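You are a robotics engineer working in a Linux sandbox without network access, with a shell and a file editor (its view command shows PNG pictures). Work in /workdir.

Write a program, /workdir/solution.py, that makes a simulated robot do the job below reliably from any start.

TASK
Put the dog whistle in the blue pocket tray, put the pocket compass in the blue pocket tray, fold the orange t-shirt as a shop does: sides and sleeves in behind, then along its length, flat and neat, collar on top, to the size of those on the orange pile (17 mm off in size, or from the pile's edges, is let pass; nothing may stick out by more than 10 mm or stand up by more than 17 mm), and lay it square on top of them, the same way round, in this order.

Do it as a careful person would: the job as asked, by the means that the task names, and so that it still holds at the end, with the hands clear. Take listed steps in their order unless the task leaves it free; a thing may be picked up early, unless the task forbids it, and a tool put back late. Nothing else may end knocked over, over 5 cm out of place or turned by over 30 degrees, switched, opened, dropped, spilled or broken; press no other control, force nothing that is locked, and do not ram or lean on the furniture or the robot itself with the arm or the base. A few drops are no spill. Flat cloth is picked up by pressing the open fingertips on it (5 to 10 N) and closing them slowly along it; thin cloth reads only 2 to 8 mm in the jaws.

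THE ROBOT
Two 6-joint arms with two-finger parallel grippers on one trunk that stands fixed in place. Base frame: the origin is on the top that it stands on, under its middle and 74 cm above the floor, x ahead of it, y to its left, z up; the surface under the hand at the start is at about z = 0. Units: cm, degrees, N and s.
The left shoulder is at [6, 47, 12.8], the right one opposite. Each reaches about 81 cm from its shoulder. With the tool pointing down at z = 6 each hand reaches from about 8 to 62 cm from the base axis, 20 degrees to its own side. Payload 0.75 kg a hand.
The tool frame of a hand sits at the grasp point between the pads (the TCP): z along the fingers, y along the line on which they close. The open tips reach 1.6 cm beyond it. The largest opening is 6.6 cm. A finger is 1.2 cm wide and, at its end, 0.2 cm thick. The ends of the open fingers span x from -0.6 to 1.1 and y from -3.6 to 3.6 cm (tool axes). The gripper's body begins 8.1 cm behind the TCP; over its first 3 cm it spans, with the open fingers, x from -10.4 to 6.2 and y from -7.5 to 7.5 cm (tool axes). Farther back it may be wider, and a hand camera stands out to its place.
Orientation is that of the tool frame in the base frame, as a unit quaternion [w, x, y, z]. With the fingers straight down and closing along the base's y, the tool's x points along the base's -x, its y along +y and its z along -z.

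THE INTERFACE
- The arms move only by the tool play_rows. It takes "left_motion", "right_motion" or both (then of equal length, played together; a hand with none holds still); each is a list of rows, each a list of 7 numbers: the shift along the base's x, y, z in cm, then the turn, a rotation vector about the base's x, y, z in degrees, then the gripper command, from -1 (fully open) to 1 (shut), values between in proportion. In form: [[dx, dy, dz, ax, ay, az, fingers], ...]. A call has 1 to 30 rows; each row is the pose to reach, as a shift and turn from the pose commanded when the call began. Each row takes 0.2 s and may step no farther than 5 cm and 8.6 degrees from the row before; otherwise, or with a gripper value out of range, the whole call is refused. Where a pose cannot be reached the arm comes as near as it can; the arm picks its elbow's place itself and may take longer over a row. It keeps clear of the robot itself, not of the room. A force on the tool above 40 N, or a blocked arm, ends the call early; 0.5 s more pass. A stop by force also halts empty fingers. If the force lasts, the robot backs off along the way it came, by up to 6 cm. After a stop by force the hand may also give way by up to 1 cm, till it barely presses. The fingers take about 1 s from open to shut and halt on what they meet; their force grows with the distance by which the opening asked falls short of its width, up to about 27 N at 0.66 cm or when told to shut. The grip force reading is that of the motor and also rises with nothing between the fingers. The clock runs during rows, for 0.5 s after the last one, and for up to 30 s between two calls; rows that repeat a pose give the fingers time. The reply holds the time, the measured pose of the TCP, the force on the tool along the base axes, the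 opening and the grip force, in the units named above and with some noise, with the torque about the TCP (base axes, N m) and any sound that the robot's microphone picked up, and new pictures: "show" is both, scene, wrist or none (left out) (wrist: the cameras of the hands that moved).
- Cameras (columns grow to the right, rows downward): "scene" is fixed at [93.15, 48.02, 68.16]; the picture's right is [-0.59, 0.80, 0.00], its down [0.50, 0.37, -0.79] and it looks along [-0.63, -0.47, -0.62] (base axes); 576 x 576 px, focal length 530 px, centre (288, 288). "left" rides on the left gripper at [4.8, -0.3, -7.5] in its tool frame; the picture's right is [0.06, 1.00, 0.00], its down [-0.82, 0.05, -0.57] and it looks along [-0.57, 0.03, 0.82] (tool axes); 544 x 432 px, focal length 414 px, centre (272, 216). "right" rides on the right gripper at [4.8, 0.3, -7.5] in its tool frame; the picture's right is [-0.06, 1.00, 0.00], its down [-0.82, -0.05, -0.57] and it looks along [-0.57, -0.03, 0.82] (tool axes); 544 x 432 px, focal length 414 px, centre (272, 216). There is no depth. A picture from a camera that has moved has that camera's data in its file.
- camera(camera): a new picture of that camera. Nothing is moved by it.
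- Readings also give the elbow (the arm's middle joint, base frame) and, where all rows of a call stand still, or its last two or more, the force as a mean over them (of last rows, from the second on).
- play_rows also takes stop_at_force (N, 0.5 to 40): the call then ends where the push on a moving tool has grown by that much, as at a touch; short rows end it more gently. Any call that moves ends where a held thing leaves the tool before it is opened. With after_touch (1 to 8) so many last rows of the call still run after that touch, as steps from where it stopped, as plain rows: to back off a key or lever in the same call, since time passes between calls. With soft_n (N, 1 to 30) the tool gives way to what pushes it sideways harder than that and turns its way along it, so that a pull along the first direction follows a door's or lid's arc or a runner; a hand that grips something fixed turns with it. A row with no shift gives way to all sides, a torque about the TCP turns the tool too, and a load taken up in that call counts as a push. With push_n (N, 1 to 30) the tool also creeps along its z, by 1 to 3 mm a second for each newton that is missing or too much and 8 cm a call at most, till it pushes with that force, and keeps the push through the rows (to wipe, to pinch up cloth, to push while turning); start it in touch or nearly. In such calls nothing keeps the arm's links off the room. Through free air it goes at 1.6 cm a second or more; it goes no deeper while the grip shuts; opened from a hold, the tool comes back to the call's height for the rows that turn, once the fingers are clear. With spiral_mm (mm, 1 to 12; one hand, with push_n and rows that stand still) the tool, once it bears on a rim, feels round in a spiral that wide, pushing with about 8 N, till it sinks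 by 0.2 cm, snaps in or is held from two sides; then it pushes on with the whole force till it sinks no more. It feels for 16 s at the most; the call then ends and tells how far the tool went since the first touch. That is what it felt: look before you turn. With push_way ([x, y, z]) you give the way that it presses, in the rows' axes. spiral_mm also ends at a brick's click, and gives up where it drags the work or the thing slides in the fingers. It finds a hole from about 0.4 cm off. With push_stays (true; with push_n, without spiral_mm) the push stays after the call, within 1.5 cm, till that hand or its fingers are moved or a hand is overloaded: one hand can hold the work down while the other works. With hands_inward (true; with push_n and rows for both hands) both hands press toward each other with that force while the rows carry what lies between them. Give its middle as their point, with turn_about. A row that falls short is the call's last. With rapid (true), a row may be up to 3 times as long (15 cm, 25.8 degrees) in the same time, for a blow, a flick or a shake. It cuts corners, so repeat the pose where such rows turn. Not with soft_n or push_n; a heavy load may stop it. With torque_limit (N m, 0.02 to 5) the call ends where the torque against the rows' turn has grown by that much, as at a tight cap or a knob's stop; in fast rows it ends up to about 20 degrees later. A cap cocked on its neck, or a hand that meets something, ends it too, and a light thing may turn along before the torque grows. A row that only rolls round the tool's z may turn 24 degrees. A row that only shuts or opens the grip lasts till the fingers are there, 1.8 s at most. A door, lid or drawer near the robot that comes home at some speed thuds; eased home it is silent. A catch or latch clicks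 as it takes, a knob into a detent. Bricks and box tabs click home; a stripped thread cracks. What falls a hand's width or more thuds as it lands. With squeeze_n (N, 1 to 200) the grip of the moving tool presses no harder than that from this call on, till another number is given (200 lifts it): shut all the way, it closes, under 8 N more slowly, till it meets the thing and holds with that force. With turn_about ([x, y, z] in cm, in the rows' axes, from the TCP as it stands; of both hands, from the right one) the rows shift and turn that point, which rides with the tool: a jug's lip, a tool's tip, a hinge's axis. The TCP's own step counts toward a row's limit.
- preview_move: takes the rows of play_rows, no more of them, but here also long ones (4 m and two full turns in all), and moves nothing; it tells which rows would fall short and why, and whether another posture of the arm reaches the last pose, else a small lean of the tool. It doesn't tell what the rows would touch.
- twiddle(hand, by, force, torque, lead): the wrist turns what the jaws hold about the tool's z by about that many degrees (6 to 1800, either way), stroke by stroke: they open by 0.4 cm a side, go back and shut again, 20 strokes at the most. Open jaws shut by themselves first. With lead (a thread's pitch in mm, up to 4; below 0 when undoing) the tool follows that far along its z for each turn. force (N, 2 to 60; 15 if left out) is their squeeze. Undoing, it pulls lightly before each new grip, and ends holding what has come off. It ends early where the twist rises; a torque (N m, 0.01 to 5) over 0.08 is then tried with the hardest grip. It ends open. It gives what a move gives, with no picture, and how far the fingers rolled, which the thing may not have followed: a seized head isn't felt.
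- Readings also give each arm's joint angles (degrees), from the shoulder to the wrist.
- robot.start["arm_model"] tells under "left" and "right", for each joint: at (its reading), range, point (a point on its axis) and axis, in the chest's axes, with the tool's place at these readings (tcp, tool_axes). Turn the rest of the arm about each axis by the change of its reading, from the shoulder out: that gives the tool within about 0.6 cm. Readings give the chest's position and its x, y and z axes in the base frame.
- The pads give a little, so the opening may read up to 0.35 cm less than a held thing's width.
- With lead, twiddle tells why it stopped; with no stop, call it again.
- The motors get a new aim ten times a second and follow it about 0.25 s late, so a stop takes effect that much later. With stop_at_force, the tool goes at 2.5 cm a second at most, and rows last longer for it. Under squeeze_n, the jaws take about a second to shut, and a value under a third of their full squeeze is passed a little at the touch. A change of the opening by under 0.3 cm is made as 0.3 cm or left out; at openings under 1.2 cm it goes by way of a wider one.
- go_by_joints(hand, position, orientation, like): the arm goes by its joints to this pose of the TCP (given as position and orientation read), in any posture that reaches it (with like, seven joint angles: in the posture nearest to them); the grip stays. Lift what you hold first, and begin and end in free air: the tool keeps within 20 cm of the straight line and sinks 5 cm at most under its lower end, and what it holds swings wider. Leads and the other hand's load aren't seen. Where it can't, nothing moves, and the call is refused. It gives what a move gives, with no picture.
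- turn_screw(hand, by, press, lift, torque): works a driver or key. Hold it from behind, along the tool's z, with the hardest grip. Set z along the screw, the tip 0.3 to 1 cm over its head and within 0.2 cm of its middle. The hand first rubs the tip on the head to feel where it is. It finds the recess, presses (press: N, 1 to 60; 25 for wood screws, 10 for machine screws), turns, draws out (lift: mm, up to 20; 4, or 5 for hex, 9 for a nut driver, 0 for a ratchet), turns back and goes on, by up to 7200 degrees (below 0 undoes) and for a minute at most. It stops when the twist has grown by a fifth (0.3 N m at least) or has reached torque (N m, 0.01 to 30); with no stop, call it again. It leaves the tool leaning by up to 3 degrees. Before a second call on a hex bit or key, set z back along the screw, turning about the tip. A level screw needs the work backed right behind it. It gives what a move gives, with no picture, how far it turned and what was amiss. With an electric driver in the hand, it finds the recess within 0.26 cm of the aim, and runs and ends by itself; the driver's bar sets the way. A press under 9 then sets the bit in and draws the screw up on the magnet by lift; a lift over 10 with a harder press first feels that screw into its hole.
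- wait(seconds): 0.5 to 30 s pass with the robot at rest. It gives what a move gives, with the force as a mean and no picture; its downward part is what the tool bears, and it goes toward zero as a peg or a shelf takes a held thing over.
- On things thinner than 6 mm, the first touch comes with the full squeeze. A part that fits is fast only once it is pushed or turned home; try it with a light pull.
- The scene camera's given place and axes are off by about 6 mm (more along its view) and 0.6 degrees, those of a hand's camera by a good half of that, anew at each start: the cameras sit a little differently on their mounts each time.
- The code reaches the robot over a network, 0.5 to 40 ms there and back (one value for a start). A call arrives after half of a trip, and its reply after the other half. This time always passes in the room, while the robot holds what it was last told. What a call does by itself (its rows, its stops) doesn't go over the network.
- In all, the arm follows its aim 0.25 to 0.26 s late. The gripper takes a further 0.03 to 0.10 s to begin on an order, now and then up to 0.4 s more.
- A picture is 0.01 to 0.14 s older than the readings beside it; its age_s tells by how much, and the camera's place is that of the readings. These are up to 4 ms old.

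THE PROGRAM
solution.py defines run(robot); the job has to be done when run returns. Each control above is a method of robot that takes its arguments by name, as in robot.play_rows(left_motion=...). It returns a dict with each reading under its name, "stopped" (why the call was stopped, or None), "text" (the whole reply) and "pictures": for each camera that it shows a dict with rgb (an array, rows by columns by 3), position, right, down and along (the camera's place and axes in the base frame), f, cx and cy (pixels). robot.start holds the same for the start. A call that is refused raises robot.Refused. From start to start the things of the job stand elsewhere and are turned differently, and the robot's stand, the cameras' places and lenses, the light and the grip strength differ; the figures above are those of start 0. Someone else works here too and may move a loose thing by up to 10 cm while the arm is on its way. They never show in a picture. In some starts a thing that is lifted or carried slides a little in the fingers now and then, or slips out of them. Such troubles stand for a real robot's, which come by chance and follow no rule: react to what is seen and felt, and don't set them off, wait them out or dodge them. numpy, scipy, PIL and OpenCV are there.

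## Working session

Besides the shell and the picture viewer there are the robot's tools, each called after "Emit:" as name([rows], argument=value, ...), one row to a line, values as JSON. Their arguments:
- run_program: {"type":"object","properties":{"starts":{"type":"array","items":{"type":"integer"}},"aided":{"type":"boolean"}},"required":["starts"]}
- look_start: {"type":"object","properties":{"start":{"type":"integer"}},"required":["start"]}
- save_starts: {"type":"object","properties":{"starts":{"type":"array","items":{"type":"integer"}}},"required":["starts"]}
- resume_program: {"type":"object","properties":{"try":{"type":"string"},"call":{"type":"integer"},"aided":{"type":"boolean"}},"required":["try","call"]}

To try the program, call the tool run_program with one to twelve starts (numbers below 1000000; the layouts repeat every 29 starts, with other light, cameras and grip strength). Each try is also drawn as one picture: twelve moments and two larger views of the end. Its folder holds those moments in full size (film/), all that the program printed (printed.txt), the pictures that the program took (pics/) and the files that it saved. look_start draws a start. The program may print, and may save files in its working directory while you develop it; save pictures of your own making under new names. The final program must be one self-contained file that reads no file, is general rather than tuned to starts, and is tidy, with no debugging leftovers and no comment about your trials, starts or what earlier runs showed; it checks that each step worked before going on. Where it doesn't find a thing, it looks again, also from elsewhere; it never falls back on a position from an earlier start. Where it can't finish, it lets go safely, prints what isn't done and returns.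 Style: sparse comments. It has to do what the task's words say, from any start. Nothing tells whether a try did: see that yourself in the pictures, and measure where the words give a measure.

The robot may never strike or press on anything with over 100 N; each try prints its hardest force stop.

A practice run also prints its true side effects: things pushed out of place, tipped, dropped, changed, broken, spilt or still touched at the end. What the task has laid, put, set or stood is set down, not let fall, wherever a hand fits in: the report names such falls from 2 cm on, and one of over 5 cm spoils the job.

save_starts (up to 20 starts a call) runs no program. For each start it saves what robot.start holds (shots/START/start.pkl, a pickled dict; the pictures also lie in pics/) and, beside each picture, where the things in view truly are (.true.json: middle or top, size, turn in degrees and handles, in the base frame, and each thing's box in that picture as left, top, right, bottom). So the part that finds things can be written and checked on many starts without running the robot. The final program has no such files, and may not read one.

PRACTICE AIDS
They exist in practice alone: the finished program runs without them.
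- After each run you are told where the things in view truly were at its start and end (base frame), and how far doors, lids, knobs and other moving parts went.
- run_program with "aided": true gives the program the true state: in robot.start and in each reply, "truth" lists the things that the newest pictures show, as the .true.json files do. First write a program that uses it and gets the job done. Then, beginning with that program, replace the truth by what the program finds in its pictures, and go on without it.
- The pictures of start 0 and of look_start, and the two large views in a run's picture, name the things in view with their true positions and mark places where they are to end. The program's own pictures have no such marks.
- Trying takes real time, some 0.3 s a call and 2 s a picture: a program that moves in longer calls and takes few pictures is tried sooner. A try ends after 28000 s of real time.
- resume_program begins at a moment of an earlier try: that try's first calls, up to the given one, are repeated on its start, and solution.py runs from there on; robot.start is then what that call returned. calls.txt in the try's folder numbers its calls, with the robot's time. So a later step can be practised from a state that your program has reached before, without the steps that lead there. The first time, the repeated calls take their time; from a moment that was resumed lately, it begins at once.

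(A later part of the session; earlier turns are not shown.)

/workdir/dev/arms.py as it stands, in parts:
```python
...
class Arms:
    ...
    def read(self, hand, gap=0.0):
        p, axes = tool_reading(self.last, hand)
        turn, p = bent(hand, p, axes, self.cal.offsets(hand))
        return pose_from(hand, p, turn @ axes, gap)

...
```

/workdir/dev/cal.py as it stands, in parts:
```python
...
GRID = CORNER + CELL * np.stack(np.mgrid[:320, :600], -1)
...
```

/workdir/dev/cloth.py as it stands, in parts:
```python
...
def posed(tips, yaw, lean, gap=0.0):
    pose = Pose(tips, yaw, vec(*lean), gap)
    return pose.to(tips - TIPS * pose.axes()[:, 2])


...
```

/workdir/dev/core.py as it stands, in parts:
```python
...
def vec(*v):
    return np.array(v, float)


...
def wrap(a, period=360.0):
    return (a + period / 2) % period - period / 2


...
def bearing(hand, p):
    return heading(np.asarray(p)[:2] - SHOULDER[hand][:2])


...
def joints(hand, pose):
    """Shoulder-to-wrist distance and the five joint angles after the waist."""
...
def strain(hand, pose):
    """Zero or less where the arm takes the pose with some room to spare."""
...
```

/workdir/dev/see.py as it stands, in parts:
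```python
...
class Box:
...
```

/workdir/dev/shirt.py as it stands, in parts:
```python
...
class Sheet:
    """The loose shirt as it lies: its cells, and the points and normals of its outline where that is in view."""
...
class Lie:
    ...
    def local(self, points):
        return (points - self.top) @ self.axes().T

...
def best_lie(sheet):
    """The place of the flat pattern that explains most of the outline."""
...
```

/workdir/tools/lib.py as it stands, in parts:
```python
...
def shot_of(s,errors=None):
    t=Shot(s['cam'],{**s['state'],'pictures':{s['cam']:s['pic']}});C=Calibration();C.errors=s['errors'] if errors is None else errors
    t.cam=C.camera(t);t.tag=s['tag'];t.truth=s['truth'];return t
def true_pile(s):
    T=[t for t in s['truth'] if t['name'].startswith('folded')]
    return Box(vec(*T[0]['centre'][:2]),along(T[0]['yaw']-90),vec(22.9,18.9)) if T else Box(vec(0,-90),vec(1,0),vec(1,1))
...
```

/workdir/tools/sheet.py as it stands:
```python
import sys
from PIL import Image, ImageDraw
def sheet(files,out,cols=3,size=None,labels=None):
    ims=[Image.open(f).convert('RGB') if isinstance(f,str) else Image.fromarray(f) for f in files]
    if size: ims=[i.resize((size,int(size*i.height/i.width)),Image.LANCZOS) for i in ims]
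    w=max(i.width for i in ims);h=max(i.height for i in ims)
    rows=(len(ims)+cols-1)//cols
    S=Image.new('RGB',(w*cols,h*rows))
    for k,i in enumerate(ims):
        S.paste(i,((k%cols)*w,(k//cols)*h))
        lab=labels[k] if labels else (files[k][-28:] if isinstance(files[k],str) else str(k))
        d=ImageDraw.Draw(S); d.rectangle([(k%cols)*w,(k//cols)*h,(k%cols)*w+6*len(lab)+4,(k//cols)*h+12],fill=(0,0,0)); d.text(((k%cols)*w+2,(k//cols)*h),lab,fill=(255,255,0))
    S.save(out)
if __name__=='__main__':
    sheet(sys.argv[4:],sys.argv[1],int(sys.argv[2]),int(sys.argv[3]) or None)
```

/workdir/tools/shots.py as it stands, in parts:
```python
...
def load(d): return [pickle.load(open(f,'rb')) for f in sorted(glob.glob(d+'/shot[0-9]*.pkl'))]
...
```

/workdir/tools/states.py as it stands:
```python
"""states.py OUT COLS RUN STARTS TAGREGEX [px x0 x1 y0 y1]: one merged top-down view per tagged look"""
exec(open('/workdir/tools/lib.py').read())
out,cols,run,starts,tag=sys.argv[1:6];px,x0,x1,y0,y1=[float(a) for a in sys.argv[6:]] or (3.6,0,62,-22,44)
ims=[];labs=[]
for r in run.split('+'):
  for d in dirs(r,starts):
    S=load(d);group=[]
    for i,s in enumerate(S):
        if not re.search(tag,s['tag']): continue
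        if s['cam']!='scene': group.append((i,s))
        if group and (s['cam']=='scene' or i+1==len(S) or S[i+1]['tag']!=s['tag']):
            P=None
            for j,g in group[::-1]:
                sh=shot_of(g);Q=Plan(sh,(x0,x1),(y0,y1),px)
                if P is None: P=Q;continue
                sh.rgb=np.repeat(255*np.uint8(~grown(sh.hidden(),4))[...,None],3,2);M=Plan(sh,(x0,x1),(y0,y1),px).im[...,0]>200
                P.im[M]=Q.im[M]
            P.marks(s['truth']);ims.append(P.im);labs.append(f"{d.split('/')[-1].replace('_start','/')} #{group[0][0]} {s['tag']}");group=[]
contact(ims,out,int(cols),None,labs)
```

View /workdir/view/a.png

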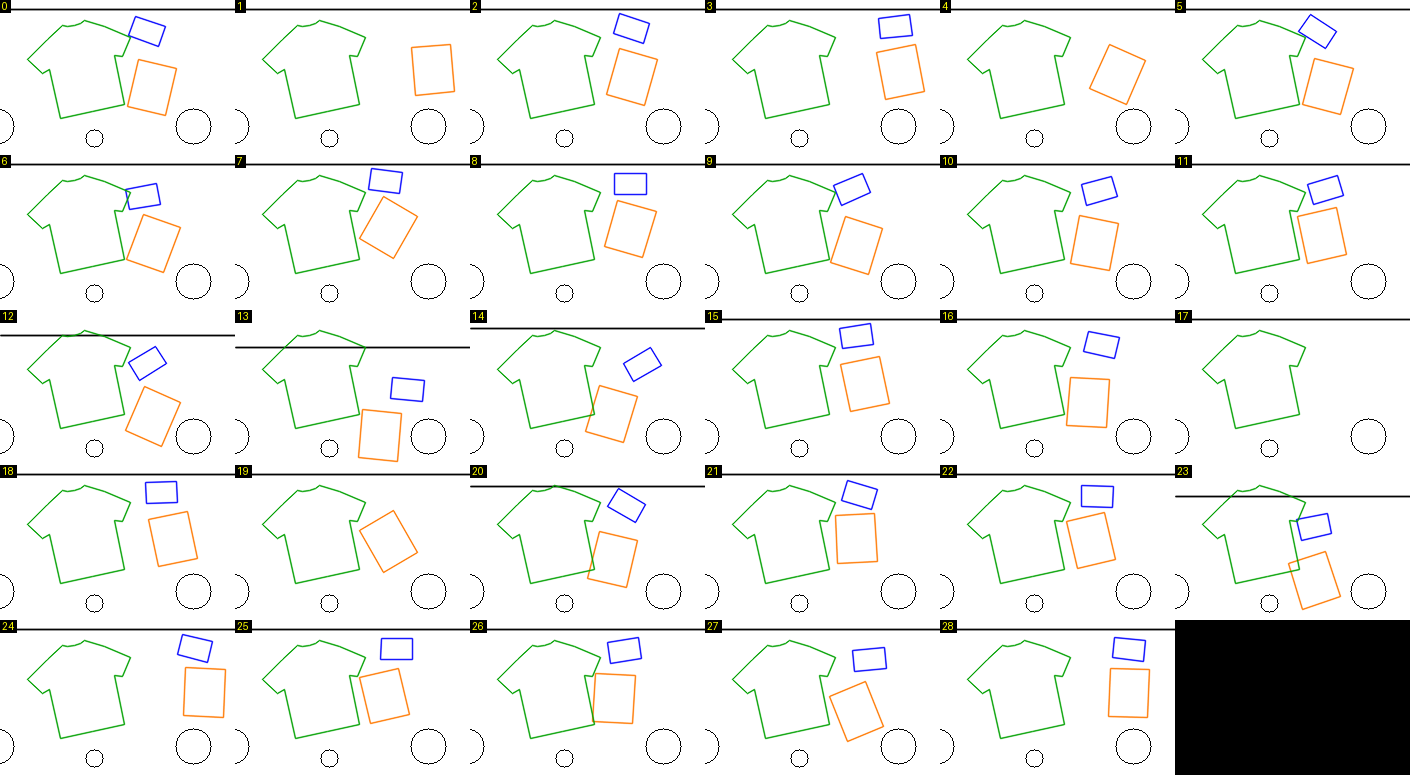

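```bash
cd /workdir && export OMP_NUM_THREADS=1
cat > /tmp/f3.py <<'E'
exec(open('/workdir/tools/lib.py').read())
far=Box(vec(0,-190),vec(1,0),vec(1,1))
for k in (6,10,21,26,2):
    S=load(f'/workdir/runs/019_start{k}')
    pile=[true_pile(s) for s in S if s['truth'] and any(t['name'].startswith('folded') for t in s['truth'])][0]
    sh=lambda tag,z:Sheet([shot_of(s) for s in S if s['tag']==tag and s['cam']!='scene'],pile,z)
    a=sh('spread',.4);lie=best_lie(a)
    for tag,z in (('spread',.4),('side0',1.0),('side1',1.0),('packet',1.5)):
        loc=lie.local(GRID[sh(tag,z).cells])
        out=[]
        for v in (4,7,12,18,24,30,36,41):
            r=loc[np.abs(loc[:,1]-v)<.5,0]
            out.append(f"{r.min():5.1f}/{r.max():4.1f}" if len(r) else '')
        r=loc[np.abs(loc[:,0])<7,1]
        print(k,tag.ljust(6),' '.join(out),'v',np.round([r.min(),r.max()],1))
print()
for hand,s in (('left',1),('right',-1)):
  for yaw0 in (180,0):
    for tilt in (45,60,75):
      print(hand,yaw0,tilt)
      y0=bearing(hand,vec(52,7*s))+wrap(yaw0-bearing(hand,vec(52,7*s)))
      for (x,z,tl,roll,fw) in ((52,0,0,0,14),(47,14,tilt*.7,45,0),(40,28,tilt,90,0),(28,22,tilt,135,0),(16,6,tilt,180,0)):
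        q=posed(vec(x,7*s,z),y0-s*roll,vec(fw,-s*tl))
        print('    ',np.round(joints(hand,q)),round(strain(hand,q)),end='')
      print()
  break
E
python3 /tmp/f3.py
```

```text
6 spread -13.5/14.7 -19.3/20.2 -17.5/19.3 -15.0/15.5 -15.2/15.5 -15.4/15.8 -15.7/15.3 -15.9/15.3 v [-0.2 43.6]
6 side0   -8.3/14.2  -8.5/20.2  -8.5/19.5  -8.7/15.5  -9.2/14.8  -9.4/14.6  -9.7/14.6  -9.7/14.3 v [-1.2 43.3]
6 side1   -9.3/11.0  -9.0/11.0  -9.0/11.3  -9.0/11.0  -9.2/11.0  -9.4/11.1  -9.4/10.3  -9.7/ 9.6 v [-0.9 43.6]
6 packet  -8.3/11.5  -8.5/11.7  -8.7/12.0  -9.5/12.3     v [-1.5 19.8]
10 spread -13.5/14.5 -19.7/19.0 -18.0/24.8 -15.2/20.8 -48.9/16.1 -48.1/15.9 -47.5/15.5 -46.5/15.0 v [-0.5 43.7]
10 side0   -8.3/14.5  -8.2/18.5  -8.5/25.0  -8.7/21.3  -9.1/15.6  -9.3/15.2  -9.5/14.7  -9.5/14.3 v [-0.8 43.7]
10 side1   -8.3/ 9.2  -8.5/ 9.8  -8.7/10.0  -8.9/10.3  -9.1/10.4  -9.6/10.9  -9.5/10.7  -9.5/ 9.5 v [-0.3 43.9]
10 packet  -8.5/11.5  -9.0/11.5  -9.2/11.5 -10.2/10.6     v [-1.5 20.7]
21 spread -13.0/14.5 -18.6/18.6 -25.6/17.2 -21.8/15.1 -16.4/15.7 -15.9/15.9 -15.6/16.2 -15.2/16.1 v [-0.5 44.7]
21 side0   -9.0/12.2  -8.8/18.7  -8.9/17.2  -8.7/14.6  -8.4/14.9  -8.4/15.4  -8.3/15.5  -8.1/15.8 v [ 0.3 45. ]
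21 side1   -8.7/ 8.7  -8.8/ 9.3  -8.7/10.3  -8.7/11.1  -8.4/11.4  -8.4/11.1  -8.2/10.4  -7.9/ 9.5 v [ 0.5 45.5]
21 packet  -8.6/ 9.2  -9.2/ 9.6  -9.2/10.5  -8.7/11.8     v [-0.3 22.1]
26 spread -14.6/12.9 -19.3/16.4 -18.1/22.4 -15.6/19.2 -15.5/15.7 -15.3/15.7 -15.5/15.7 -16.5/15.5 v [-0.3 43.2]
26 side0   -8.1/13.9  -8.6/17.4  -8.8/23.2  -9.1/19.4  -9.3/15.0  -9.5/15.0  -9.5/14.7  -9.8/14.5 v [-0.6 43.2]
26 side1   -8.1/ 9.2  -8.6/ 9.4  -9.1/ 9.9  -9.1/10.2  -9.3/10.2  -9.5/10.2  -9.8/10.2  -9.8/ 9.7 v [-0.1 44.2]
26 packet  -9.1/11.4  -9.6/11.2 -10.3/10.9 -10.3/ 9.7     v [-0.8 21.4]
2 spread -13.5/14.3 -19.8/19.2 -18.4/21.1 -15.4/16.7 -15.3/15.5 -15.2/15.3 -15.6/15.2 -16.8/15.0 v [-0.2 43.8]
2 side0   -7.5/14.3  -8.3/18.5  -8.2/21.8  -8.4/16.9  -8.5/15.2  -8.7/14.8  -8.9/14.4  -8.8/14.0 v [-0.7 43.8]
2 side1   -7.0/10.0  -7.8/10.2  -8.0/10.5  -8.1/10.6  -8.5/10.5  -8.7/10.8  -9.1/11.9  -9.0/12.0 v [-0.4 44.1]
2 packet  -7.7/14.6  -8.1/14.5  -8.2/13.8  -8.1/12.9     v [ 0.5 21.7]

left 180 45
     [ 58.  53.  47.  10.  70. 133.] -3     [  54.   30.   66.  -28.   67. -163.] -1     [  52.   12.   73.  -38.   69. -120.] -26     [ 41.  -4. 106. -39.  49. -75.] -37     [ 28.  -0. 136. -86.  15.  11.] 1
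left 180 60
     [ 58.  53.  47.  10.  70. 133.] -3     [  51.   27.   76.  -41.   59. -151.] -13     [  48.    8.   87.  -58.   60. -102.] -27     [ 37.  -6. 117. -68.  42. -47.] -17     [  24.    4.  145. -138.   33.   66.] 53
left 180 75
     [ 58.  53.  47.  10.  70. 133.] -3     [  49.   26.   83.  -57.   56. -136.] -28     [ 44.   8.  98. -82.  58. -81.] -3     [ 33.  -5. 126. -98.  47. -16.] 13     [  22.   14.  149. -149.   61.   81.] 64
left 0 45
     [ 58.  53.  47.  10.  70. -47.] -3     [ 54.  30.  66. -28.  67.  17.] -19     [ 52.  12.  73. -38.  69.  60.] -26     [ 41.  -4. 106. -39.  49. 105.] -37     [  28.   -0.  136.  -86.   15. -169.] 5
left 0 60
     [ 58.  53.  47.  10.  70. -47.] -3     [ 51.  27.  76. -41.  59.  29.] -29     [ 48.   8.  87. -58.  60.  78.] -27     [ 37.  -6. 117. -68.  42. 133.] -17     [  24.    4.  145. -138.   33. -114.] 53
left 0 75
     [ 58.  53.  47.  10.  70. -47.] -3     [ 49.  26.  83. -57.  56.  44.] -28     [ 44.   8.  98. -82.  58.  99.] -3     [ 33.  -5. 126. -98.  47. 164.] 13     [  22.   14.  149. -149.   61.  -99.] 64
```

```bash
cd /workdir && export OMP_NUM_THREADS=1 && python3 tools/states.py view/a.png 5 019 22,5,9,25 'spread|side' 4 5 60 -20 38 && grep -E "^\*|Mishap|STOP" runs/019_start22/log.txt | tail -8
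```

```text
* Site(pile=Box(centre=array([ 31. , -26.8]), axis=array([1. , 0.2]), size=array([22.2, 18.4])), front=np.float64(62.0), right=np.float64(-15.624999460256891))
* area 342 cut 0 ink 0 lie [25.2 22.1] 343 match 0.21 t 128.0
* shake [47.5 21.4]
* area 1099 cut 0 ink 0 lie [1.3 3.7] 8 match 0.5 t 171.5
* hem lay
* spread 1417 ink 0 lie [56.   7.8] 179 match 0.77
    raise Mishap("the side does not lie flat")
<run_path>.Mishap: the side does not lie flat
```

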